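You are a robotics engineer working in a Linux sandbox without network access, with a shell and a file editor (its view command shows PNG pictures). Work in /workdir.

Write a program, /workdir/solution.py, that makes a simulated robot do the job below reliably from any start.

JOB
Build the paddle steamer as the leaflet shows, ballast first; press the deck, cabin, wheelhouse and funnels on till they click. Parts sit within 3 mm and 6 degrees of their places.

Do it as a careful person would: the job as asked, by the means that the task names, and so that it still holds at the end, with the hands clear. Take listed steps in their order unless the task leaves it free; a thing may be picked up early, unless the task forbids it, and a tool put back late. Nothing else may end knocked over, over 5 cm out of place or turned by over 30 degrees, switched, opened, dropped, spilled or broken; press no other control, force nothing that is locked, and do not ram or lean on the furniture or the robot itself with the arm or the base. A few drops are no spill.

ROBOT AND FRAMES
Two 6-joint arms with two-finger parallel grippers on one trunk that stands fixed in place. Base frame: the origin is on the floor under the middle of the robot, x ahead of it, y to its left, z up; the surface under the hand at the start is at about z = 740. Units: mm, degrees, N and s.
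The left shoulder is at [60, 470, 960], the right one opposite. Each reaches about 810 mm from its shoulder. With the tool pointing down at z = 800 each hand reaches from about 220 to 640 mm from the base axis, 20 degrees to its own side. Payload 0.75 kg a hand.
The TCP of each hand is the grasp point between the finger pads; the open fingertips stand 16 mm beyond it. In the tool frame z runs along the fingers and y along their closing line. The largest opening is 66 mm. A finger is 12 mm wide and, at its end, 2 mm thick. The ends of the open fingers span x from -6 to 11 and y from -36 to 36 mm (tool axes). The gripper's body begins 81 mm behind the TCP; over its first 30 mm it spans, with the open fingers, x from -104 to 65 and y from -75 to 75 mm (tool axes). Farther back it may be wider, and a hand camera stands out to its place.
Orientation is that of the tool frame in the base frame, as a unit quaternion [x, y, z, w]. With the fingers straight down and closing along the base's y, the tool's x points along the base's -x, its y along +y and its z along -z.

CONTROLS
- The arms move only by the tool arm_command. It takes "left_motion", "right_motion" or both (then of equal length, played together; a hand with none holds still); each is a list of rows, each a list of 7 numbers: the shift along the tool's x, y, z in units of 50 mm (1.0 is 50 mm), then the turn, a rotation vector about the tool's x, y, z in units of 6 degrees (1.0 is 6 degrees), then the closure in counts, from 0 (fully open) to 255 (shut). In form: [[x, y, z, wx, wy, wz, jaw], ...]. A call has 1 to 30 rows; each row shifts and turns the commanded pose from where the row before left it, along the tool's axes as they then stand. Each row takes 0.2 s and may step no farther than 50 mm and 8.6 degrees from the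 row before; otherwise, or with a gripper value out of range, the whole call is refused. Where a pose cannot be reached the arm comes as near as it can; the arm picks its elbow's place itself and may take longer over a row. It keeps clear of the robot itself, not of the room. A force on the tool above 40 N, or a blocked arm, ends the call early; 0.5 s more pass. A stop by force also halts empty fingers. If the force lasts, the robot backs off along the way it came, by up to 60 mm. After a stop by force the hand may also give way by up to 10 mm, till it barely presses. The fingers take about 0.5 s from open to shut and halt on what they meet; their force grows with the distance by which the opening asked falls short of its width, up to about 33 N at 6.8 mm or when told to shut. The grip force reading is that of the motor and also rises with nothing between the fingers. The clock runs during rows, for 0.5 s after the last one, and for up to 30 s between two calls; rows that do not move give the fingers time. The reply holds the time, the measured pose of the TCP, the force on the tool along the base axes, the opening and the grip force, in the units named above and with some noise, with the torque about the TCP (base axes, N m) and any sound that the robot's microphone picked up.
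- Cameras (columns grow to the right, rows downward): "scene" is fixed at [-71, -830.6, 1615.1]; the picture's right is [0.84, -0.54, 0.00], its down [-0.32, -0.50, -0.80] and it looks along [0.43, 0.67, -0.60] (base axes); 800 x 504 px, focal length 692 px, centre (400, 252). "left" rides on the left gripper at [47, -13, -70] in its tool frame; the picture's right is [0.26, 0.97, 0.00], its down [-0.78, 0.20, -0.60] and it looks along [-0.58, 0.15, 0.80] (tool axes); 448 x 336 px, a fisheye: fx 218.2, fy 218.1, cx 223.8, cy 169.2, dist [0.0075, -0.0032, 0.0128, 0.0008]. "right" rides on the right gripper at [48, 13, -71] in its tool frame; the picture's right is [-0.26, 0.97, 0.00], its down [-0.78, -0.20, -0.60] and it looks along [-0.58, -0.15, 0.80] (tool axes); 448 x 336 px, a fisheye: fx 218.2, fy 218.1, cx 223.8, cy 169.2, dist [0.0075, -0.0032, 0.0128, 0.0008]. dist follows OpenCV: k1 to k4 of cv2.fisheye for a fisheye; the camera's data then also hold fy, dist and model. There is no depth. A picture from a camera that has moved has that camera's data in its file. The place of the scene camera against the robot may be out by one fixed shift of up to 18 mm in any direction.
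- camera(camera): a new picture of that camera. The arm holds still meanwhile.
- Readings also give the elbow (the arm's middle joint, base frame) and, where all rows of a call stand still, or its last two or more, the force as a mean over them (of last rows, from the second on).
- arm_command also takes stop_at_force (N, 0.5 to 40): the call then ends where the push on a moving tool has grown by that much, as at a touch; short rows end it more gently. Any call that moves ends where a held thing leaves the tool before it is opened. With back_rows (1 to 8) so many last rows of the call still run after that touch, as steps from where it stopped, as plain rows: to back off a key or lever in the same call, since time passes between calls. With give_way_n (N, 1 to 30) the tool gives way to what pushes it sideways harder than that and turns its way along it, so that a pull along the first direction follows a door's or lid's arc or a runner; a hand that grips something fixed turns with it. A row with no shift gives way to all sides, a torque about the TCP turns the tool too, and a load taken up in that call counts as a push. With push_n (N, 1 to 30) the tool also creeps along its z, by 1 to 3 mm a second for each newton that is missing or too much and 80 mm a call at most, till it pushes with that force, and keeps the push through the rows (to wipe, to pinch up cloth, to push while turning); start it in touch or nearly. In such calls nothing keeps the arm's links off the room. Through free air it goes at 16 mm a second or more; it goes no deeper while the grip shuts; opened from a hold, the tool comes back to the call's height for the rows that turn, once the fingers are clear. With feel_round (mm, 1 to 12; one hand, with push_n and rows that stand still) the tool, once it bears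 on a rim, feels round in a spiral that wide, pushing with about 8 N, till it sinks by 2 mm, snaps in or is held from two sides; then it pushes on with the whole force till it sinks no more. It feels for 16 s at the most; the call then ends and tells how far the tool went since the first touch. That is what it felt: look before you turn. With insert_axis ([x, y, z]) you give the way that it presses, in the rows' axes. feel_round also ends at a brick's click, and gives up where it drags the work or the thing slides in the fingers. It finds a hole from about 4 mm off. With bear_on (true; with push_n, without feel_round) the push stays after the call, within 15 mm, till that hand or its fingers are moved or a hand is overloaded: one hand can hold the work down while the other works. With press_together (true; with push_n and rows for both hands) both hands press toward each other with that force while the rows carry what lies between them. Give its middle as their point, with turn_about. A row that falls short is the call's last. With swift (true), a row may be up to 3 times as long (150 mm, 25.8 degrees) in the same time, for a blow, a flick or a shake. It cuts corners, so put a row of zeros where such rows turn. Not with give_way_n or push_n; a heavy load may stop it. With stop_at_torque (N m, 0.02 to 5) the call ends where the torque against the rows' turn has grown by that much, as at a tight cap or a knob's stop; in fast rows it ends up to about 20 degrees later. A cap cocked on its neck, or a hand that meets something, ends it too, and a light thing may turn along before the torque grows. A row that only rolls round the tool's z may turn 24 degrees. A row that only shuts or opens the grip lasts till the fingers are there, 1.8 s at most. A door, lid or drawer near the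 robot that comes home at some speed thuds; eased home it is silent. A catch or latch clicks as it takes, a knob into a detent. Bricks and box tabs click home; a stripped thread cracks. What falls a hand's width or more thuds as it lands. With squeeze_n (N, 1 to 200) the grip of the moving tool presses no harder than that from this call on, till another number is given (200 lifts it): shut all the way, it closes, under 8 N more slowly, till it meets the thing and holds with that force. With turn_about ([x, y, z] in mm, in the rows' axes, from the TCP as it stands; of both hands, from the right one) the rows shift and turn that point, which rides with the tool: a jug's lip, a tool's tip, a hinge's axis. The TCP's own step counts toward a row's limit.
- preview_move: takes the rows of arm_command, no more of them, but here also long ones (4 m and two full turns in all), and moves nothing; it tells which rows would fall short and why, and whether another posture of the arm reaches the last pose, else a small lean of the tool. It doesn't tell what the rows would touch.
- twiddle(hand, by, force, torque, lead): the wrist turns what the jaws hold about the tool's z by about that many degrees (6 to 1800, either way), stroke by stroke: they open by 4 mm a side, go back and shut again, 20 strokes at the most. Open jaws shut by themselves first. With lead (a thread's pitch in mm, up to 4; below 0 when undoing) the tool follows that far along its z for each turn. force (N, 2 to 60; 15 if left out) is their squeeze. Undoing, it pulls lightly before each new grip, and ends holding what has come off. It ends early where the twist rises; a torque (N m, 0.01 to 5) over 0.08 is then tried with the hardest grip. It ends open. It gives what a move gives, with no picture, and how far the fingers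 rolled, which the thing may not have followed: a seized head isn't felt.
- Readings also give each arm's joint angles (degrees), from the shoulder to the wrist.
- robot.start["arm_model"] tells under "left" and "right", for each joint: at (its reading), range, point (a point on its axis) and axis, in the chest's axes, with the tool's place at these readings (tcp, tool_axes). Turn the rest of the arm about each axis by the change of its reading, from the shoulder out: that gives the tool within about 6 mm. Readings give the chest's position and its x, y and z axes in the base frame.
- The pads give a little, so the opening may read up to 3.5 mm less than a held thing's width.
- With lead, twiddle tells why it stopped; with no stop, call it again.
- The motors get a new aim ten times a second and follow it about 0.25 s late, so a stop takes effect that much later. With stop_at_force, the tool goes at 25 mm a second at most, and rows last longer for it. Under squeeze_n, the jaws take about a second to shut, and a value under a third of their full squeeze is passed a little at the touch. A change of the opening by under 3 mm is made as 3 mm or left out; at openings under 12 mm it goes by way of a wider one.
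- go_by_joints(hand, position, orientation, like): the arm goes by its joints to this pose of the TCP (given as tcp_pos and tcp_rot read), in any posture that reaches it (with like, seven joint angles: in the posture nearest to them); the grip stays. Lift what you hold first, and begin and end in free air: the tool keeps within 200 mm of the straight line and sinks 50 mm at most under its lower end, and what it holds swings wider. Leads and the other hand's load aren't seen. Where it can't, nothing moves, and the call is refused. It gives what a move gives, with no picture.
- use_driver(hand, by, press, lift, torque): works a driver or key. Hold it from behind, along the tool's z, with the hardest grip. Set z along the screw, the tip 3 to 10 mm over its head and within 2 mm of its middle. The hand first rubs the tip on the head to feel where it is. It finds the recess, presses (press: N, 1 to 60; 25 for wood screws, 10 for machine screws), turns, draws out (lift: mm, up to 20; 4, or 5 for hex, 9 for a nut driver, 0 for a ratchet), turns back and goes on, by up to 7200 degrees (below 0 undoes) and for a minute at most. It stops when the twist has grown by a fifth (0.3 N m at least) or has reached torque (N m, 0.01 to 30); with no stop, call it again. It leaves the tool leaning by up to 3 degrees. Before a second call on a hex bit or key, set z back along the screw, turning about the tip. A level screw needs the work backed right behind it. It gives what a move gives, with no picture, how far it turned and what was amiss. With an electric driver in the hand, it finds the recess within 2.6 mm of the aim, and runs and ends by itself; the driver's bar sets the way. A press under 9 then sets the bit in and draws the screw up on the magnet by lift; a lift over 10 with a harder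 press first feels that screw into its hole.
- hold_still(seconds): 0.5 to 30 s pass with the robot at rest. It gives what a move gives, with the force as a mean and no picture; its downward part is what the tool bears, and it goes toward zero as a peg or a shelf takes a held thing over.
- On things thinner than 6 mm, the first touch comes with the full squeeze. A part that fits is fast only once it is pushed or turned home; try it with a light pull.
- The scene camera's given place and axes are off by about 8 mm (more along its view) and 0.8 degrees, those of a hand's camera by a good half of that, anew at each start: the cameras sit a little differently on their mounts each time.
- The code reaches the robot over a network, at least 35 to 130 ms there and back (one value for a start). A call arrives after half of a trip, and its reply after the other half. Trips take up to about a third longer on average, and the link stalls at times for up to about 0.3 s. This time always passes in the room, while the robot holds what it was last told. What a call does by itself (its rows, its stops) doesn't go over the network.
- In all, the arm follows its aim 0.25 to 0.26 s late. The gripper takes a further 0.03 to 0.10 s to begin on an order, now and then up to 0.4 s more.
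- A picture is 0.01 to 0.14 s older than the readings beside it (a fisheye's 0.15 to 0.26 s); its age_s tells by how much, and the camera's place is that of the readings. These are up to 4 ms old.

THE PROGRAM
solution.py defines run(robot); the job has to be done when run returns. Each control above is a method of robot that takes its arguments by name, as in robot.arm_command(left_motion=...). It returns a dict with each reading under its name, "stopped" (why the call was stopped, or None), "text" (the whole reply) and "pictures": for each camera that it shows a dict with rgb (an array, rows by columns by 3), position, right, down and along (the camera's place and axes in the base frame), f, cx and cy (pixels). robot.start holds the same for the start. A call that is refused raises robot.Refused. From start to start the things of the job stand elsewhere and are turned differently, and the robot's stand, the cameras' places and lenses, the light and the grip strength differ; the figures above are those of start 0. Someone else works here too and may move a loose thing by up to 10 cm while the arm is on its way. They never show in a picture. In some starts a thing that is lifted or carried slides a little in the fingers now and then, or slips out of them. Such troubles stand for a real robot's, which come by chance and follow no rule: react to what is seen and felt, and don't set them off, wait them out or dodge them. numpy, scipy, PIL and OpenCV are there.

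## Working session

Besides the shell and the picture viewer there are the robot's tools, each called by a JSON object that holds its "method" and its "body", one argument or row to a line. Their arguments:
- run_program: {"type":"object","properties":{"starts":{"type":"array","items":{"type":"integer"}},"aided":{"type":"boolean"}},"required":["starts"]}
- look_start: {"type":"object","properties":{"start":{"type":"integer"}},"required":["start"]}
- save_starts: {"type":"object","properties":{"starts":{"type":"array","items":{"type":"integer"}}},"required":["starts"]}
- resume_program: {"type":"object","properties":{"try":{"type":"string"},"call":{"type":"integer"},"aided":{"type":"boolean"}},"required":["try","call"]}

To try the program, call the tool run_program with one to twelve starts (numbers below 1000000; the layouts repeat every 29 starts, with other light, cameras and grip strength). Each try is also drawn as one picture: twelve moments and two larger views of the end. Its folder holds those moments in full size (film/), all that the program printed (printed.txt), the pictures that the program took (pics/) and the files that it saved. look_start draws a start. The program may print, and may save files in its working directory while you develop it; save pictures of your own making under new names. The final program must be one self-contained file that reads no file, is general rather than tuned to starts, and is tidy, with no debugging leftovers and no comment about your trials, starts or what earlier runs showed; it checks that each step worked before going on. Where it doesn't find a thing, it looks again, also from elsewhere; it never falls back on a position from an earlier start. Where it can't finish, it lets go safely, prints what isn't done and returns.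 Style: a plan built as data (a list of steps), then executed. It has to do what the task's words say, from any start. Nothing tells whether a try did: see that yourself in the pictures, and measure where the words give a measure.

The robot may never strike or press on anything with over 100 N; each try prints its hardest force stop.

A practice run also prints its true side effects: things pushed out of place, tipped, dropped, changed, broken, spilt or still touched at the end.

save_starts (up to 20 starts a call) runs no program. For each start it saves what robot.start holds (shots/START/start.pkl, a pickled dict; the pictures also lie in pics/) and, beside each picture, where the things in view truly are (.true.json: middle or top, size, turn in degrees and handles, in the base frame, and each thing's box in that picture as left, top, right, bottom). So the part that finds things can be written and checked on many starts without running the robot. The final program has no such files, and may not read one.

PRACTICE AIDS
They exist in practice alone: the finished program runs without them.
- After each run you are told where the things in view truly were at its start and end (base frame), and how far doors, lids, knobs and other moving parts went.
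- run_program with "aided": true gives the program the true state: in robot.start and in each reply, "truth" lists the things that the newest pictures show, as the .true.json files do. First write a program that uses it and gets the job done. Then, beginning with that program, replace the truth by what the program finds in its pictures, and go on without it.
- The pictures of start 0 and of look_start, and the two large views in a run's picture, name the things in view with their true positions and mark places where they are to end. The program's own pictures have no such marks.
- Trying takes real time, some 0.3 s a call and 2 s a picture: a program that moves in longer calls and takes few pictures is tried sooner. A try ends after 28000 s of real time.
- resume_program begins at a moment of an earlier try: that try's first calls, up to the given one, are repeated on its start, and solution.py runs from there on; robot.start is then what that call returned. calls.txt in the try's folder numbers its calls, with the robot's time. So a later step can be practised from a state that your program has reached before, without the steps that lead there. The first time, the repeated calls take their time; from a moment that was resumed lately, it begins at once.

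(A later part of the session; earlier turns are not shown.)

```bash
cd /workdir; cat src/a_geom.py src/b_shape.py src/c_parts.py
```

```text
"""Builds the toy paddle steamer with two arms and their hand cameras.

Parts are found by colour, located by fitting 3D models to the edges in the pictures,
and fitted together under visual control. Lengths are in mm, angles in degrees.
"""
import itertools
from dataclasses import dataclass, field

import cv2
import numpy as np
from scipy.optimize import least_squares
from scipy.spatial import ConvexHull, cKDTree
from scipy.spatial.transform import Rotation

# ---------------------------------------------------------------- poses (4 x 4 matrices)

X, Y, Z = np.eye(3)


def unit(v):
    v = np.asarray(v, float)
    return v / (np.linalg.norm(v, axis=-1, keepdims=True) + 1e-12)


def turn(vector):
    """Rotation matrix of a rotation vector in degrees."""
    return cv2.Rodrigues(np.radians(np.asarray(vector, float)))[0]


def turns(axis, angles):
    """Rotation matrices about one unit axis, for an array of angles."""
    cross, angles = np.cross(np.eye(3), axis), np.radians(angles)[..., None, None]
    return np.eye(3) + np.sin(angles) * cross + (1 - np.cos(angles)) * (cross @ cross)


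def turn_vector(matrix):
    return Rotation.from_matrix(matrix[..., :3, :3]).as_rotvec(degrees=True)


def pose(position=(0, 0, 0), rotation=np.eye(3)):
    result = np.zeros(np.broadcast_shapes(np.shape(position)[:-1], np.shape(rotation)[:-2]) + (4, 4))
    result[..., :3, :3], result[..., :3, 3], result[..., 3, 3] = rotation, position, 1
    return result


def spin(vector):
    return pose(rotation=turn(vector))


def inverse(frame):
    return np.linalg.inv(frame)


def apply(frame, points):
    """The points as the frame places them; for a stack of frames, one set of points each."""
    origin = frame[:3, 3] if frame.ndim == 2 else frame[..., None, :3, 3]
    return np.asarray(points, float) @ frame[..., :3, :3].swapaxes(-1, -2) + origin


def shifted(frame, shift):
    return pose(frame[..., :3, 3] + shift, frame[..., :3, :3])


def nudged(frame, change):
    """The frame shifted by change[:3] and turned about its own origin by change[3:], in the outer axes."""
    return pose(frame[:3, 3] + change[:3], turn(change[3:]) @ frame[:3, :3])


def difference(frame, reference):
    """The change for which nudged(reference, change) is the frame."""
    return np.concatenate([(frame - reference)[..., :3, 3], turn_vector(frame @ inverse(reference))], -1)


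def angle_between(a, b):
    return np.degrees(np.arccos(np.clip((unit(a) * unit(b)).sum(-1), -1, 1)))


def swing(a, b):
    """The shortest rotation that takes direction a to direction b."""
    axis = np.cross(a, b)
    if np.linalg.norm(axis) < 1e-9:
        axis = np.cross(a, X if abs(unit(a)[0]) < 0.9 else Y)
    return turn(unit(axis) * angle_between(a, b))


def heading(vector):
    return np.degrees(np.arctan2(vector[1], vector[0]))


# ---------------------------------------------------------------- shapes


@dataclass
class Loft:
    """A solid skinned over closed rings of points, from bottom to top, each ring anticlockwise."""
    rings: np.ndarray
    colour: object          # a name, or a function of the band and the sector
    closed: bool = False    # the last ring joins the first, as in a tube

    def moved(self, frame):
        return Loft(apply(frame, self.rings), self.colour, self.closed)

    def faces(self):
        """Yields the corners (as indices into the rings' points) and the colour of each quadrilateral."""
        count, size = self.rings.shape[:2]
        paint = self.colour if callable(self.colour) else lambda band, sector: self.colour
        for band in range(count if self.closed else count - 1):
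            low, high = band * size, (band + 1) % count * size
            for i in range(size):
                j = (i + 1) % size
                yield (low + i, low + j, high + j, high + i), paint(band, i)
        if not self.closed:
            for i in range(1, size - 1, 2):
                fan = np.array([0, i, i + 1, min(i + 2, size - 1)])
                yield tuple(fan[::-1]), paint(0, 0)
                yield tuple(fan + (count - 1) * size), paint(count - 2, 0)


def stack(levels, colour, closed=False):
    """A loft from (outline, height) pairs."""
    return Loft(np.array([np.c_[outline, np.full(len(outline), z)] for outline, z in levels], float), colour, closed)


def rectangle(length, width, x=0, y=0):
    return np.array([[1, 1], [-1, 1], [-1, -1], [1, -1]]) * [length / 2, width / 2] + [x, y]


def block(length, width, z0, z1, colour, x=0, y=0):
    outline = rectangle(length, width, x, y)
    return stack([(outline, z0), (outline, z1)], colour)


def lathe(profile, colour, x=0, y=0, closed=False, sides=24):
    """A round solid from (radius, height) pairs."""
    angles = np.arange(sides) * 2 * np.pi / sides
    circle = np.c_[np.cos(angles), np.sin(angles)] * (1 + (np.pi / sides) ** 2 / 4)
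    return stack([(circle * radius + [x, y], z) for radius, z in profile], colour, closed)


def tube(outer, inner, z0, z1, colour, x=0, y=0):
    return lathe([(outer, z0), (outer, z1), (inner, z1), (inner, z0)], colour, x, y, closed=True)


def inset(outline, distance):
    along = unit(np.roll(outline, -1, 0) - outline)
    after = np.c_[-along[:, 1], along[:, 0]]
    before = np.roll(after, 1, 0)
    return outline + distance * (before + after) / (1 + (before * after).sum(1, keepdims=True))


class Shape:
    """The faces of some lofts, and points along every edge that can show in a picture."""

    def __init__(self, lofts, spacing=1.5):
        self.lofts = lofts
        quads, colours, edges, offset = [], [], {}, 0
        for loft in lofts:
            for corners, colour in loft.faces():
                corners = [offset + corner for corner in corners]
                for a, b in zip(corners, corners[1:] + corners[:1]):
                    if a != b:
                        edges.setdefault((min(a, b), max(a, b)), []).append(len(quads))
                quads.append(corners)
                colours.append(colour)
            offset += loft.rings.shape[0] * loft.rings.shape[1]
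        self.corners = np.vstack([loft.rings.reshape(-1, 3) for loft in lofts])
        self.quad_corners = np.array(quads)
        self.quads = self.corners[self.quad_corners]
        self.colours = np.array(colours)
        diagonals = np.cross(self.quads[:, 2] - self.quads[:, 0], self.quads[:, 3] - self.quads[:, 1])
        self.normals, self.areas = unit(diagonals), np.linalg.norm(diagonals, axis=1) / 2
        self.middle = (self.corners.min(0) + self.corners.max(0)) / 2
        self.radius = np.linalg.norm(self.corners - self.middle, axis=1).max()

        ends, sides = np.array(list(edges)), np.array(list(edges.values()))
        bend = (self.normals[sides[:, 0]] * self.normals[sides[:, 1]]).sum(1)
        painted = self.colours[sides[:, 0]] != self.colours[sides[:, 1]]
        run = self.corners[ends[:, 1]] - self.corners[ends[:, 0]]
        length = np.linalg.norm(run, axis=1)
        count = np.where((bend < 0.9999) | painted, np.maximum(1, np.round(length / spacing)), 0).astype(int)
        edge = np.repeat(np.arange(len(ends)), count)
        self.fraction = (np.concatenate([np.arange(n) for n in count]) + 0.5) / count[edge]
        self.ends, self.sides = ends[edge], sides[edge]
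        self.points = self.corners[self.ends[:, 0]] + run[edge] * self.fraction[:, None]
        self.steps = run[edge] / count[edge, None]
        self.painted = painted[edge]
        self.sharp = (bend[edge] < 0.6) | self.painted

    def skin(self, spacing):
        """Points spread over the faces."""
        points = []
        for a, b, c, d in self.quads:
            nu = int(max(np.linalg.norm(b - a), np.linalg.norm(c - d)) / spacing) + 1
            nv = int(max(np.linalg.norm(d - a), np.linalg.norm(c - b)) / spacing) + 1
            u, v = np.arange(nu)[:, None, None] / nu, np.arange(nv)[None, :, None] / nv
            points.append(((a + (b - a) * u) * (1 - v) + (d + (c - d) * u) * v).reshape(-1, 3))
        return np.vstack(points)

# ---------------------------------------------------------------- the parts
# Every part has its own axes: x toward the bow, z up from its foot (the deck's from its top face).

HALF_OUTLINE = [(107, 7), (90, 23.6), (69, 36), (45, 43.5), (19, 46), (-107, 46)]
OUTLINE = np.array(HALF_OUTLINE + [(x, -y) for x, y in HALF_OUTLINE[::-1]], float)
BALLAST_BAYS = (-63, 10)
AXLE = (-141, 0, 29.6)
RIM, FLOOR, DECK, ROOF = 34.1, 2.5, 37.1, 29.2
BOARD = 8


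def decal(outline, paint, normal, at):
    return stack([(outline, -0.3), (outline, 0.05)], paint).moved(pose(at, np.c_[np.cross(Z, normal), Z, normal]))


def hull_lofts():
    inner = inset(OUTLINE, 3.5)
    lofts = [stack([(OUTLINE * [0.955, 0.85], 0), (OUTLINE, 22), (OUTLINE, RIM), (inner, RIM), (inset(OUTLINE, 4.1), FLOOR)], "red")]
    for x in BALLAST_BAYS:
        outer, inner = rectangle(36.2, 26.2, x), rectangle(32.4, 22.4, x)
        lofts.append(stack([(outer, FLOOR), (outer, 9), (inner, 9), (inner, FLOOR)], "red", closed=True))
    profile = [(-155, 41), (-148.1, 41), (-144.8, 35), (-144.7, 27), (-137.3, 27), (-137.2, 35), (-133.9, 41),
               (-127.1, 41), (-121.1, 27), (-107, 27)]
    for y in (33, -33):
        rings = [[(x, y + 2.85, z), (x, y - 2.85, z), (x, y - 2.85, 13), (x, y + 2.85, 13)] for x, z in profile]
        lofts.append(Loft(np.array(rings), "red"))
    return lofts


def deck_lofts():
    lofts = [stack([(OUTLINE, -3), (OUTLINE, 0)], "tan"), block(80.3, 38.3, 0, 16, "tan", -24), tube(8.1, 5.7, 0, 16, "tan", 78)]
    for side in (1, -1):
        lofts.append(lathe([(4.3, 0), (4.3, 14.3), (3, 16.2)], "tan", -88, 24 * side, sides=16))
        lofts.append(tube(13, 11.2, 0, 6.6, "tan", 44, 22 * side))
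    return lofts


def cabin_lofts():
    lofts = [block(88, 45.5, 0, ROOF, "white"), block(20.3, 28.3, ROOF, 38.5, "white", 28.3)]
    lofts += [lathe([(6.35, ROOF), (6.35, 42.2), (5.15, 44)], "white", x) for x in (-31.2, -4)]
    porthole = lathe([(4.5, 0)], "glass", sides=12).rings[0, :, :2]
    return lofts + [decal(porthole, "glass", side * Y, (k * 22.1, side * 22.75, 13.8))
                    for side in (1, -1) for k in (-1.5, -0.5, 0.5, 1.5)]


def wheelhouse_lofts():
    lofts = [block(27.4, 35.5, 0, 27, "blue"), block(31, 39, 27, 30, "blue")]
    for side in (1, -1):
        lofts.append(decal(rectangle(19.9, 10.6), "pane", side * Y, (0, side * 17.75, 15.6)))
        lofts += [decal(rectangle(12.4, 10.6), "pane", side * X, (side * 13.7, y, 15.6)) for y in (9.2, -9.2)]
    return lofts


def wheel_lofts():
    """The wheel's z is its axle, and its origin the middle."""
    lofts = [lathe([(25.2, -22), (25.2, 22)], "yellow"), lathe([(2.6, -39.2), (2.6, 39.2)], "steel", sides=12)]
    for low, high, radius, sides in ((22, 25.3, 26, 36), (25.3, 28.7, 5.8, 12)):
        lofts += [lathe([(radius, z0), (radius, z1)], "yellow", sides=sides) for z0, z1 in ((low, high), (-high, -low))]
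    return lofts


def lifebuoy_lofts():
    profile = [(10.3 + 4.7 * np.sin(angle), 4.9 - 4.9 * np.cos(angle)) for angle in np.arange(12) * np.pi / 6]
    return [lathe(profile, "buoy", closed=True)]


def pennant_lofts():
    flag = np.array([(5.5, 3.3), (29.5, 12.6), (5.5, 20.2)])
    return [tube(6, 4.2, 0, 21.8, "red"), stack([(flag, -1), (flag, 1)], "red").moved(spin(Z * 180) @ spin(X * 90))]


# Levels of a finger along the tool's z: z, its x from and to, and its y from and to beyond half the opening.
FINGER = np.array([
    [-81, -20, 18.5, 8.1, 27.2], [-58.7, -19.5, 18.6, 8, 27.1], [-55.5, -26.1, 24.4, 7.6, 26.9],
    [-50.2, -26.5, 27.2, 7, 26.4], [-45.2, -24.2, 26.7, 6.3, 25.9], [-35.1, -20.4, 18.4, 5.2, 24.6],
    [-10, -11.4, 13.3, 2.75, 13.9], [16, -1.5, 8.4, -0.1, 1.7]])


def fingers(opening, spare=0.0):
    levels = FINGER + np.array([0, -spare, spare, opening / 2 - spare, opening / 2 + spare])
    return Shape([Loft(np.array([[(x1, s * y1, z), (x0, s * y1, z), (x0, s * y0, z), (x1, s * y0, z)][::s]
                                 for z, x0, x1, y0, y1 in levels]), "finger") for s in (1, -1)], 2)


@dataclass
class Kind:
    name: str
    lofts: list
    paint: str
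    rests: tuple = ((0, 0, 0),)     # the turns in which it can lie on a table, the usual one first
    folds: int = 1                  # how often it repeats round its z; 0 if it is round
    flips: bool = False             # it is the same upside down
    count: int = 1                  # how many of them the boat has
    least: float = 0.95             # the score that a close look at one has to reach
    platform: tuple = None          # the outline and height of a level face on which other things can lie
    foot: float = 0                 # how far it reaches down beyond what shows of it

    def __post_init__(self):
        self.shape = Shape(self.lofts, np.clip(np.ptp(self.lofts[0].rings[..., 0]) / 80, 1.2, 4))
        self.skin = np.vstack([self.shape.skin(3 + self.shape.radius / 40), self.shape.corners])
        self.skin = self.skin[np.unique(np.round(self.skin / 2.5), axis=0, return_index=True)[1]]
        self.bulk = ConvexHull(self.shape.corners).area / 4         # the mean area of its shadow

    def lowest(self, frame):
        return apply(frame, self.shape.corners)[:, 2].min() - self.foot

    def middle(self, frame):
        return apply(frame, self.shape.middle)

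    def resting(self, rotation, spot):
        """Its pose in that attitude, with its middle over the spot and its lowest point at the spot's height."""
        frame = pose(rotation=rotation)
        return shifted(frame, spot - np.r_[self.middle(frame)[:2], self.lowest(frame)])

    def twins(self, steps=24):
        """The turns that leave it looking the same."""
        count, middle = self.folds or steps, pose(self.shape.middle * Z)
        return np.array([spin(Z * 360 * k / count) @ middle @ spin(X * flip) @ inverse(middle)
                         for flip in (0, 180)[:1 + self.flips] for k in range(count)])


UPRIGHT, ON_SIDE, ON_END, INVERTED = (0, 0, 0), (90, 0, 0), (0, 90, 0), (180, 0, 0)
KINDS = {kind.name: kind for kind in [
    Kind("board", [block(260, 320, 0, BOARD, "teal")], "teal", folds=2, platform=(rectangle(260, 320), BOARD)),
    Kind("leaflet", [block(1.5, 420, 0, 297, "white").moved(spin(Y * 27))], "white"),
    Kind("hull", hull_lofts(), "red", platform=(inset(OUTLINE, 4), FLOOR)),
    Kind("ballast", [block(29.8, 19.8, 0, 20.3, "steel")], "steel", (UPRIGHT, ON_END), folds=2, flips=True, count=2),
    Kind("wheel", wheel_lofts(), "yellow", (ON_SIDE, (30, 0, 0)), folds=0, flips=True),
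    Kind("deck", deck_lofts(), "tan", least=1.05, platform=(OUTLINE, 0), foot=7),
    Kind("barrel", [lathe([(8.95, 0), (10.1, 8.7), (10.1, 10.9), (10.1, 17.1), (10.1, 19.3), (8.95, 28)],
                          lambda band, sector: "hoop" if band in (1, 3) else "green")],
         "green", (UPRIGHT, ON_SIDE), folds=0, flips=True, count=2),
    Kind("lifebuoy", lifebuoy_lofts(), "buoy", folds=0, flips=True, count=2),
    Kind("cabin", cabin_lofts(), "white", (UPRIGHT, ON_SIDE, (-90, 0, 0)), least=1.2,
         platform=(rectangle(88, 45.5), ROOF)),
    Kind("funnel", [lathe([(7.4, 15), (7.4, 0), (10, 0), (10, 35.6), (6.7, 35.6), (6.7, 43.5), (5.25, 46)], "yellow")],
         "yellow", (UPRIGHT, ON_SIDE, INVERTED), folds=0, count=2),
    Kind("wheelhouse", wheelhouse_lofts(), "blue", (UPRIGHT, (86, 0, 0), (0, 86, 0), INVERTED), folds=2),
    Kind("mast", [lathe([(4.5, 0), (4.5, 16), (6, 16), (6, 70.3), (2.9, 70.3), (2.9, 94.5), (1.9, 96)], "brown")],
         "brown", (UPRIGHT, ON_SIDE), folds=0),
    Kind("funnel top", [lathe([(8.4, 7), (8.4, 0), (11, 0), (11, 15), (8.4, 15), (8.4, 8)], "black")],   # its bore looks dark
         "black", (UPRIGHT, ON_SIDE), folds=0, flips=True, count=2),
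    Kind("pennant", pennant_lofts(), "red", (UPRIGHT, INVERTED, (82, -8.4, 8.4), (-82, -8.4, -8.4))),
]}
```

```bash
cd /workdir; cat src/d_view.py src/e_fit.py src/f_search.py
```

```text
# ---------------------------------------------------------------- pictures and edge fitting


# The ranges of hue, saturation and value in which each paint shows.
PAINTS = {
    "red": ((-25, 15), (0.25, 2), (0.08, 2)),
    "orange": ((14, 35), (0.52, 2), (0.3, 2)),
    "brown": ((18, 42), (0.56, 2), (0.1, 0.55)),
    "tan": ((27, 54), (0.12, 0.85), (0.15, 2)),
    "yellow": ((42.5, 75), (0.6, 2), (0.15, 2)),
    "glare": ((51, 75), (0.33, 2), (0.75, 2)),
    "green": ((105, 163), (0.24, 2), (0.12, 2)),
    "teal": ((164, 195), (0.25, 2), (0.1, 2)),
    "blue": ((194, 232), (0.34, 2), (0.12, 2)),
    "pane": (None, (-1, 0.6), (0.2, 2)),
    "hoop": (None, (-1, 2), (-1, 0.33)),
    "glass": ((140, 225), (0.12, 2), (0.08, 2)),
    "white": (None, (-1, 0.25), (0.3, 2)),
    "steel": (None, (-1, 0.2), (0.2, 2)),
    "sky": ((203, 262), (-1, 0.38), (0.2, 2)),
    "black": (None, (-1, 2), (-1, 0.2)),
    "finger": (None, (-1, 2), (-1, 0.3)),
}
SHEEN = {"yellow": "glare", "steel": "sky"}     # how a shiny paint can look too


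def camera_pose(picture):
    axes = np.array([picture["right"], picture["down"], picture["along"]]).T
    return pose(picture["position"], Rotation.from_matrix(axes).as_matrix())


class View:
    """One picture with its lens, and the camera's pose in the room (x right, y down, z along)."""

    def __init__(self, picture, gains=1):
        self.raw = picture["rgb"]
        self.develop(gains)
        self.fingers = []
        self.focal = np.array([picture["f"], picture.get("fy", picture["f"])])
        self.centre = np.array([picture["cx"], picture["cy"]])
        self.fisheye = picture.get("dist")
        self.frame = np.eye(4)
        self.size = np.array(self.rgb.shape[1::-1])
        self.open = np.ones(self.rgb.shape[:2], np.float32)     # where no finger is in the way

    def develop(self, gains):
        self.rgb = np.ascontiguousarray(self.raw * gains, np.float32)
        self.hsv = cv2.split(cv2.cvtColor(cv2.GaussianBlur(self.rgb, (3, 3), 0.7) / 255, cv2.COLOR_RGB2HSV))
        self.maps = {}

    @property
    def eye(self):
        return self.frame[:3, 3]

    def place(self, frame, shape, tool):
        """Sets the camera's pose, and the shape and pose of the fingers before it."""
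        self.frame, self.fingers = frame, [(shape, tool)]
        share = np.linspace(0, 1, 6)[:, None, None, None]
        borders = shape.quads + (np.roll(shape.quads, -1, 1) - shape.quads) * share
        self.open = self.shows(np.indices(self.size).T, 1).astype(np.float32, order="C")
        self.open[-36:] = 0
        for border in self.project(apply(tool, borders.transpose(1, 2, 0, 3).reshape(len(shape.quads), -1, 3))):
            cv2.fillPoly(self.open, [np.round(border).astype(np.int32)], 0)
        self.open = cv2.erode(self.open, np.ones((3, 3)))

    def like(self, paint):
        """For each pixel, how well it matches the paint (0 to 1)."""
        if paint == "buoy" and paint not in self.maps:
            near = cv2.dilate(self.like("orange"), np.ones((21, 21)))
            both = np.maximum(self.like("orange"), self.like("white") * near)
            self.maps[paint] = cv2.morphologyEx(both, cv2.MORPH_CLOSE, np.ones((4, 4)))
        if paint not in self.maps:
            hues, *ranges = PAINTS[paint]
            inside = [np.minimum(c - low, high - c) / 0.1 for c, (low, high) in zip(self.hsv[1:], ranges)]
            if hues:
                inside.append(((hues[1] - hues[0]) / 2 - abs((self.hsv[0] - sum(hues) / 2 + 180) % 360 - 180)) / 6)
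            self.maps[paint] = np.clip(0.5 + np.min(inside, 0), self.like(SHEEN[paint]) if paint in SHEEN else 0, 1)
        return self.maps[paint]

    def crispness(self):
        """For each pixel, how sharp a change of colour runs through it (0 to 1)."""
        if "crisp" not in self.maps:
            self.maps["crisp"] = np.linalg.norm(grain(np.log(self.rgb + 25), 0.07), axis=2)
        return self.maps["crisp"]

    def likeness(self, pixels, paints):
        """How well each row of pixels matches its own paint."""
        result = np.zeros(pixels.shape[:-1])
        for paint in set(paints) - {""}:
            result[paints == paint] = sample(self.like(paint), pixels[paints == paint])
        return result

    def _stretch(self, angle):
        return 1 + np.polyval([*self.fisheye[::-1], 0], angle * angle)

    def project(self, points):
        local = (points - self.eye) @ self.frame[:3, :3]
        if self.fisheye is None:
            scale = 1 / np.maximum(local[..., 2], 1e-3)
        else:
            off_axis = np.hypot(local[..., 0], local[..., 1]) + 1e-9
            angle = np.arctan2(off_axis, local[..., 2])
            scale = angle * self._stretch(np.minimum(angle, 1.3)) / off_axis
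        return local[..., :2] * scale[..., None] * self.focal + self.centre

    def rays(self, pixels):
        plane = (np.asarray(pixels, float) - self.centre) / self.focal
        if self.fisheye is None:
            local = unit(np.concatenate([plane, np.ones_like(plane[..., :1])], -1))
        else:
            bent = np.linalg.norm(plane, axis=-1, keepdims=True) + 1e-9
            angle = bent
            for _ in range(5):
                angle = bent / self._stretch(angle)
            local = np.concatenate([plane / bent * np.sin(angle), np.cos(angle)], -1)
        return local @ self.frame[:3, :3].T

    def on_level(self, pixels, height):
        """Where the pixels' rays come down to that height."""
        rays = self.rays(pixels)
        return self.eye + rays * ((height - self.eye[2]) / np.minimum(rays[..., 2:], -1e-3))

    def shows(self, pixels, margin=3):
        inside = ((pixels >= margin) & (pixels <= self.size - 1 - margin)).all(-1)
        if self.fisheye is not None:
            inside &= np.linalg.norm(pixels - self.centre, axis=-1) < self.size[0] / 2 + 8 - margin
        return inside


def sample(image, pixels):
    """The image's values at the pixels, interpolated."""
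    flat = pixels.reshape(-1, 2).astype(np.float32)
    count = len(flat)
    grid = np.resize(flat if count else np.zeros((1, 2), np.float32), (count // 256 + 1, 256, 2))
    values = cv2.remap(image, grid, None, cv2.INTER_LINEAR, borderMode=cv2.BORDER_REPLICATE)
    return values.reshape(-1, *image.shape[2:])[:count].reshape(*pixels.shape[:-1], *image.shape[2:])


def cast(eye, rays, solids):
    """Where unit rays first meet one of the solids, given as (shape, frame): distance, paint and normal."""
    distance, paints, normals = np.full(len(rays), np.inf), np.full(len(rays), "", "U6"), np.zeros((len(rays), 3))
    for shape, frame in solids:
        origin, local = apply(inverse(frame), eye), rays @ frame[:3, :3]
        reach = np.maximum(local @ (shape.middle - origin), 0)
        index = np.flatnonzero(np.linalg.norm(origin + local * reach[:, None] - shape.middle, axis=1) < shape.radius)
        if not len(index):
            continue
        depth = ((shape.quads[:, 0] - origin) * shape.normals).sum(1)
        front = np.flatnonzero(depth < 0)
        quads = shape.quads[front] - origin
        walls = np.cross(quads, np.roll(quads, -1, 1)).astype(np.float32)
        near = local[index].astype(np.float32)
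        inside = near @ walls[:, 0].T <= 0
        for side in (1, 2, 3):
            inside &= near @ walls[:, side].T <= 0
        ray, face = np.nonzero(inside)
        ray, face = index[ray], front[face]
        hit = depth[face] / np.minimum((local[ray] * shape.normals[face]).sum(1), -1e-9)
        np.minimum.at(distance, ray, hit)
        first = hit == distance[ray]
        paints[ray[first]] = shape.colours[face[first]]
        normals[ray[first]] = shape.normals[face[first]] @ frame[:3, :3].T
    return distance, paints, normals


class Edges:
    """Points on the visible edges of a shape, and the steps in the picture that may belong to them."""

    def __init__(self, view, shape, frame, others=(), limit=500):
        self.view = view
        rays = unit(shape.points - apply(inverse(frame), view.eye))
        facing = -np.einsum("nij,nj->ni", shape.normals[shape.sides], rays)
        usable = np.where(shape.sharp, facing.max(1) > 0.06, (facing > 0).sum(1) == 1)
        index = np.flatnonzero(usable & view.shows(view.project(apply(frame, shape.points))))
        stride = max(1.0, len(index) / limit)
        index = index[(np.arange(int(len(index) / stride)) * stride).astype(int)]
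        face = shape.sides[index, facing[index].argmax(1)]
        steps = shape.steps[index] * stride
        across = unit(np.cross(steps, rays[index]))
        across *= np.sign((across * (shape.points[index] - shape.quads[face].mean(1))).sum(1, keepdims=True))

        points = apply(frame, shape.points[index])
        beside = points + 0.2 * across @ frame[:3, :3].T - view.eye
        distance, behind, normals = cast(view.eye, unit(beside), [(shape, frame), *others, *view.fingers])
        beyond = distance - np.linalg.norm(beside, axis=1)
        own_normals = shape.normals[face] @ frame[:3, :3].T
        same = behind == shape.colours[face]
        flush = same & (beyond < 1) & ((normals * own_normals).sum(1) > 0.95)
        keep = (beyond > -1) & ~flush
        brighter = own_normals[:, 2] - normals[:, 2]
        self.index, self.points = index[keep], shape.points[index[keep]]
        self.paints, self.behind, self.same = shape.colours[face[keep]], behind[keep], same[keep]
        self.brighter = np.where(same & (abs(brighter) > 0.5), np.sign(brighter), 0)[keep]
        self.mirror = (self.paints == "steel") & (own_normals[keep, 2] < 0.7)

        points = points[keep]
        self.pixels = view.project(points)
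        slope = (view.project(points[:, None] + 0.1 * np.eye(3)) - self.pixels[:, None]) / 0.1
        along = np.einsum("ni,nij->nj", steps[keep] @ frame[:3, :3].T, slope)
        normals = unit(along[:, ::-1] * [1, -1])
        pull = np.einsum("nij,nj->ni", slope, normals)
        sign = np.sign(((across[keep] @ frame[:3, :3].T) * pull).sum(1, keepdims=True))
        self.normals, self.pull = normals * sign, pull * sign      # outward; pixels per mm along them
        self.lengths = np.minimum(np.linalg.norm(along, axis=1), 6)

        # Edges that run close together blur into one, and tell less.
        a, b = cKDTree(self.pixels).query_pairs(5, output_type="ndarray").T
        apart = abs(((self.pixels[a] - self.pixels[b]) * (self.normals[a] + self.normals[b]) / 2).sum(1))
        facing = (self.normals[a] * self.normals[b]).sum(1)
        apart = np.where(facing < -0.9, abs(((self.pixels[a] - self.pixels[b]) * self.normals[a]).sum(1)), apart)
        rivals = (facing < -0.9) | ((facing > 0.9) & (apart > 0.5))
        room = np.full(len(points), 5.0)
        np.minimum.at(room, np.r_[a[rivals], b[rivals]], np.tile(apart[rivals], 2))
        self.clarity = np.clip((room - 2) / 3, 0.12, 1)

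    def search(self, reach, keep=4):
        """Finds the best steps along each normal: their offsets in pixels and their strengths (0 to 1)."""
        offsets = np.arange(-reach - 1.5, reach + 1.6, 0.5)
        line = self.pixels[:, None] + offsets[:, None] * self.normals[:, None]
        aside = (self.normals[:, ::-1] * [1, -1])[:, None]
        colour = sum(sample(self.view.rgb, line + k * aside) for k in (-1.2, 0, 1.2)) / 3
        change = colour[:, 3:] + colour[:, 2:-1] - colour[:, 1:-2] - colour[:, :-3]
        level = 40 + (colour[:, 3:] + colour[:, :-3]).mean(2) / 2
        steep = np.linalg.norm(change, axis=2)
        before, here, after = steep[:, :-2], steep[:, 1:-1], steep[:, 2:]
        contrast = np.where((here >= before) & (here > after), here / level[:, 1:-1], 0)
        place = offsets[2:-3] + 0.25 + 0.25 * np.clip((after - before) / (2 * here - before - after + 1e-6), -1, 1)

        spots = self.pixels[:, None] + place[..., None] * self.normals[:, None]
        inner = self.view.likeness(spots - 1.7 * self.normals[:, None], self.paints)
        outer = self.view.likeness(spots + 1.7 * self.normals[:, None], self.paints)
        fitting = (0.1 + 0.9 * inner) * np.where(self.same[:, None], 0.2 + 0.8 * outer, 1 - 0.75 * outer)
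        fitting[self.mirror] = 0.6
        fitting[self.brighter[:, None] * change[:, 1:-1].sum(2) > 0] *= 0.1
        strengths = fitting * contrast ** 2 / (contrast ** 2 + 0.2 ** 2)
        best = np.argsort(-strengths, axis=1)[:, :keep]
        self.offsets, self.strengths = np.take_along_axis(place, best, 1), np.take_along_axis(strengths, best, 1)
        return self

    def match(self, motion, spread):
        """Shares each point, moved by so many pixels, out among its steps: the mean miss and its weight."""
        misses = self.offsets - motion[:, None]
        fits = self.strengths / (1 + (misses / spread) ** 2 / 3) ** 3
        total = fits.sum(1)
        return (fits * misses).sum(1) / (total + 1e-9), total * self.strengths.max(1) ** 0.5 / (total + 0.2)
# Schedules of (search reach, expected miss), both in pixels.
NEAR = ((4, 1.5), (3, 0.8))
MEDIUM = ((10, 4), (6, 2), *NEAR)
FAR = ((26, 10), (18, 7), (14, 5), *MEDIUM)


def doubt(shift, tilt, axes=None):
    """Covariance of a pose: deviations in mm and degrees, one for all three axes or one each."""
    scale = np.kron(np.eye(2), np.eye(3) if axes is None else axes) * np.r_[np.ones(3) * shift, np.ones(3) * tilt]
    return scale @ scale.T


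def lever(offset):
    """Turns a small change of pose about one point into the same change about a point at that offset."""
    result = np.eye(6)
    result[:3, 3:] = np.radians(np.cross(np.eye(3), offset)).T
    return result


@dataclass
class Fit:
    frame: np.ndarray
    covariance: np.ndarray
    evidence: np.ndarray    # what the pictures alone tell, as an information matrix
    quality: float          # the share of the expected edges that the pictures bear out
    length: float           # of the expected edges, in pixels


def fit(views, solids, guess, prior, schedule, others=(), wobble=None, limit=500, start=None):
    """Moves a rigid group of (shape, place) pairs till its edges lie on those in the pictures.

    prior is the covariance of the guess; wobble that of each camera's own pose, if it is uncertain.
    """
    frame = guess if start is None else start
    offsets = np.zeros((len(views), 6))
    belief = np.linalg.inv(prior)
    for reach, spread in schedule:
        found = []
        for view, offset in zip(views, offsets):
            seen = nudged(frame, offset)
            placed = [(shape, seen @ place) for shape, place in solids]
            found.append([])
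            for solid in placed:
                edges = Edges(view, *solid, [*others, *(other for other in placed if other is not solid)], limit)
                if len(edges.points):
                    arms = apply(solid[1], edges.points) - seen[:3, 3]
                    found[-1].append((edges.search(reach), np.c_[edges.pull, np.radians(np.cross(arms, edges.pull))]))
        change, before = np.zeros(6), offsets.copy()
        for _ in range(4):
            evidence, pull, support, length, terms = np.zeros((6, 6)), np.zeros(6), 0, 1e-6, []
            for view, groups, offset, old in zip(views, found, offsets, before):
                normal, right = np.zeros((6, 6)), np.zeros(6)
                for edges, slopes in groups:
                    misses, weights = edges.match(slopes @ (change + offset - old), spread)
                    support += edges.lengths @ np.where(edges.same, 0.25 * weights, weights)
                    length += edges.lengths @ np.where(edges.same, 0.08, 1)
                    weights = weights * edges.lengths * edges.clarity / (8 * spread ** 2)
                    normal += slopes.T @ (slopes * weights[:, None])
                    right += slopes.T @ (weights * misses)
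                arm = lever(frame[:3, 3] - view.eye)
                slack = np.zeros((6, 6)) if wobble is None else arm @ wobble @ arm.T
                damp = np.linalg.inv(np.eye(6) + normal @ slack)
                terms.append((slack, damp @ (right + normal @ offset), damp @ normal))
                evidence, pull = evidence + terms[-1][2], pull + terms[-1][1]
            step = np.linalg.solve(evidence + belief, pull - belief @ (difference(frame, guess) + change))
            change += step
            offsets = np.array([slack @ (right - normal @ step) for slack, right, normal in terms])
        frame = nudged(frame, change)
    return Fit(frame, np.linalg.inv(evidence + belief), evidence, support / length, length)
# ---------------------------------------------------------------- finding things in pictures


def silhouette(kind, frame, project, size):
    """A picture of the part's lofts, each in its own grey."""
    image = np.zeros(size, np.uint8)
    for number, loft in enumerate(kind.lofts):
        corners = np.round(project(apply(frame, loft.rings.reshape(-1, 3))) * 16).astype(np.int32)
        cv2.fillConvexPoly(image, cv2.convexHull(corners), 200 if number else 100, cv2.LINE_8, 4)
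    return image


def grain(image, softness):
    """The strength and direction of an image's edges, in two channels that ignore which side is brighter."""
    image = np.atleast_3d(cv2.GaussianBlur(image.astype(np.float32), (0, 0), 0.7))
    across, down = (np.atleast_3d(cv2.Sobel(image, -1, *order)) / 8 for order in ((1, 0), (0, 1)))
    power = (across ** 2 + down ** 2).mean(2, keepdims=True)
    return np.dstack([(across ** 2 - down ** 2).mean(2), (2 * across * down).mean(2)]) / (power + softness ** 2)


def guesses(view, kind, pixel, span, ground, rest=UPRIGHT, lean=np.eye(3), count=2):
    """The poses, lying on the ground within the span of where the pixel looks, that best explain the picture there."""
    height = kind.middle(kind.resting(lean @ turn(rest), ground * Z))[2]
    level = view.on_level(pixel, height)
    spot, cell = np.r_[level[:2], ground], kind.shape.radius / (26 if kind.shape.radius > 45 else 15)
    slant = np.linalg.norm(level - view.eye) / max(view.eye[2] - height, 1)
    half, slack = int(kind.shape.radius * min(slant, 2.2) * 1.15 / cell) + 3, int(span / cell) + 1
    steps = np.arange(-half - slack, half + slack + 1) * cell
    pixels = view.project(level + steps[None, :, None] * X + steps[:, None, None] * Y)
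    open_ = view.shows(pixels) * sample(view.open, pixels)
    paint = (sample(view.like(kind.paint), pixels) - 0.5) * open_
    lines = grain(np.log(sample(view.rgb, pixels) + 30), 0.03) * cv2.erode(open_, np.ones((5, 5)))[..., None]
    scene = np.dstack([paint, cv2.GaussianBlur(lines, (0, 0), 1)]).astype(np.float32)

    def project(points):
        rays = points - view.eye
        flat = view.eye + rays * ((height - view.eye[2]) / np.minimum(rays[:, 2:], -1))
        return np.clip((flat - level)[:, :2] / cell + half, -1000, 1000)

    upright = abs(turn(rest)[2, 2])
    arc = 360 / (kind.folds or 360) if upright > 0.99 else 180 if kind.flips and upright < 0.1 else 360
    found = []
    for yaw in np.arange(0, arc, 5 if kind.shape.radius > 100 else 15):
        frame = kind.resting(lean @ turn(Z * yaw) @ turn(rest), spot)
        drawn = painted = silhouette(kind, frame, project, (2 * half + 1,) * 2)
        if kind.paint == "steel":       # only its top shows the metal; the sides mirror the table
            painted = silhouette(kind, pose(Z * (2 * height - ground), np.diag([1, 1, 0])) @ frame, project, drawn.shape)
        inside, edges = (painted > 0).astype(np.float32), grain(drawn, 8)
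        ring = cv2.dilate(inside, np.ones((5, 5))) - inside
        region = inside / (inside.sum() + 1) - ring / (ring.sum() + 1)
        template = np.dstack([region * (0.4 if kind.paint == "tan" else 1), edges / ((edges ** 2).sum() + 1)])
        _, score, _, place = cv2.minMaxLoc(cv2.matchTemplate(scene, template.astype(np.float32), cv2.TM_CCORR))
        found.append((score, yaw, shifted(frame, np.r_[np.subtract(place, slack), 0] * cell)))
    best = []
    for _, yaw, frame in sorted(found, key=lambda entry: -entry[0]):
        if all(abs((yaw - other + arc / 2) % arc - arc / 2) > 25 for other, _ in best):
            best.append((yaw, frame))
    return [frame for _, frame in best[:count]]
```

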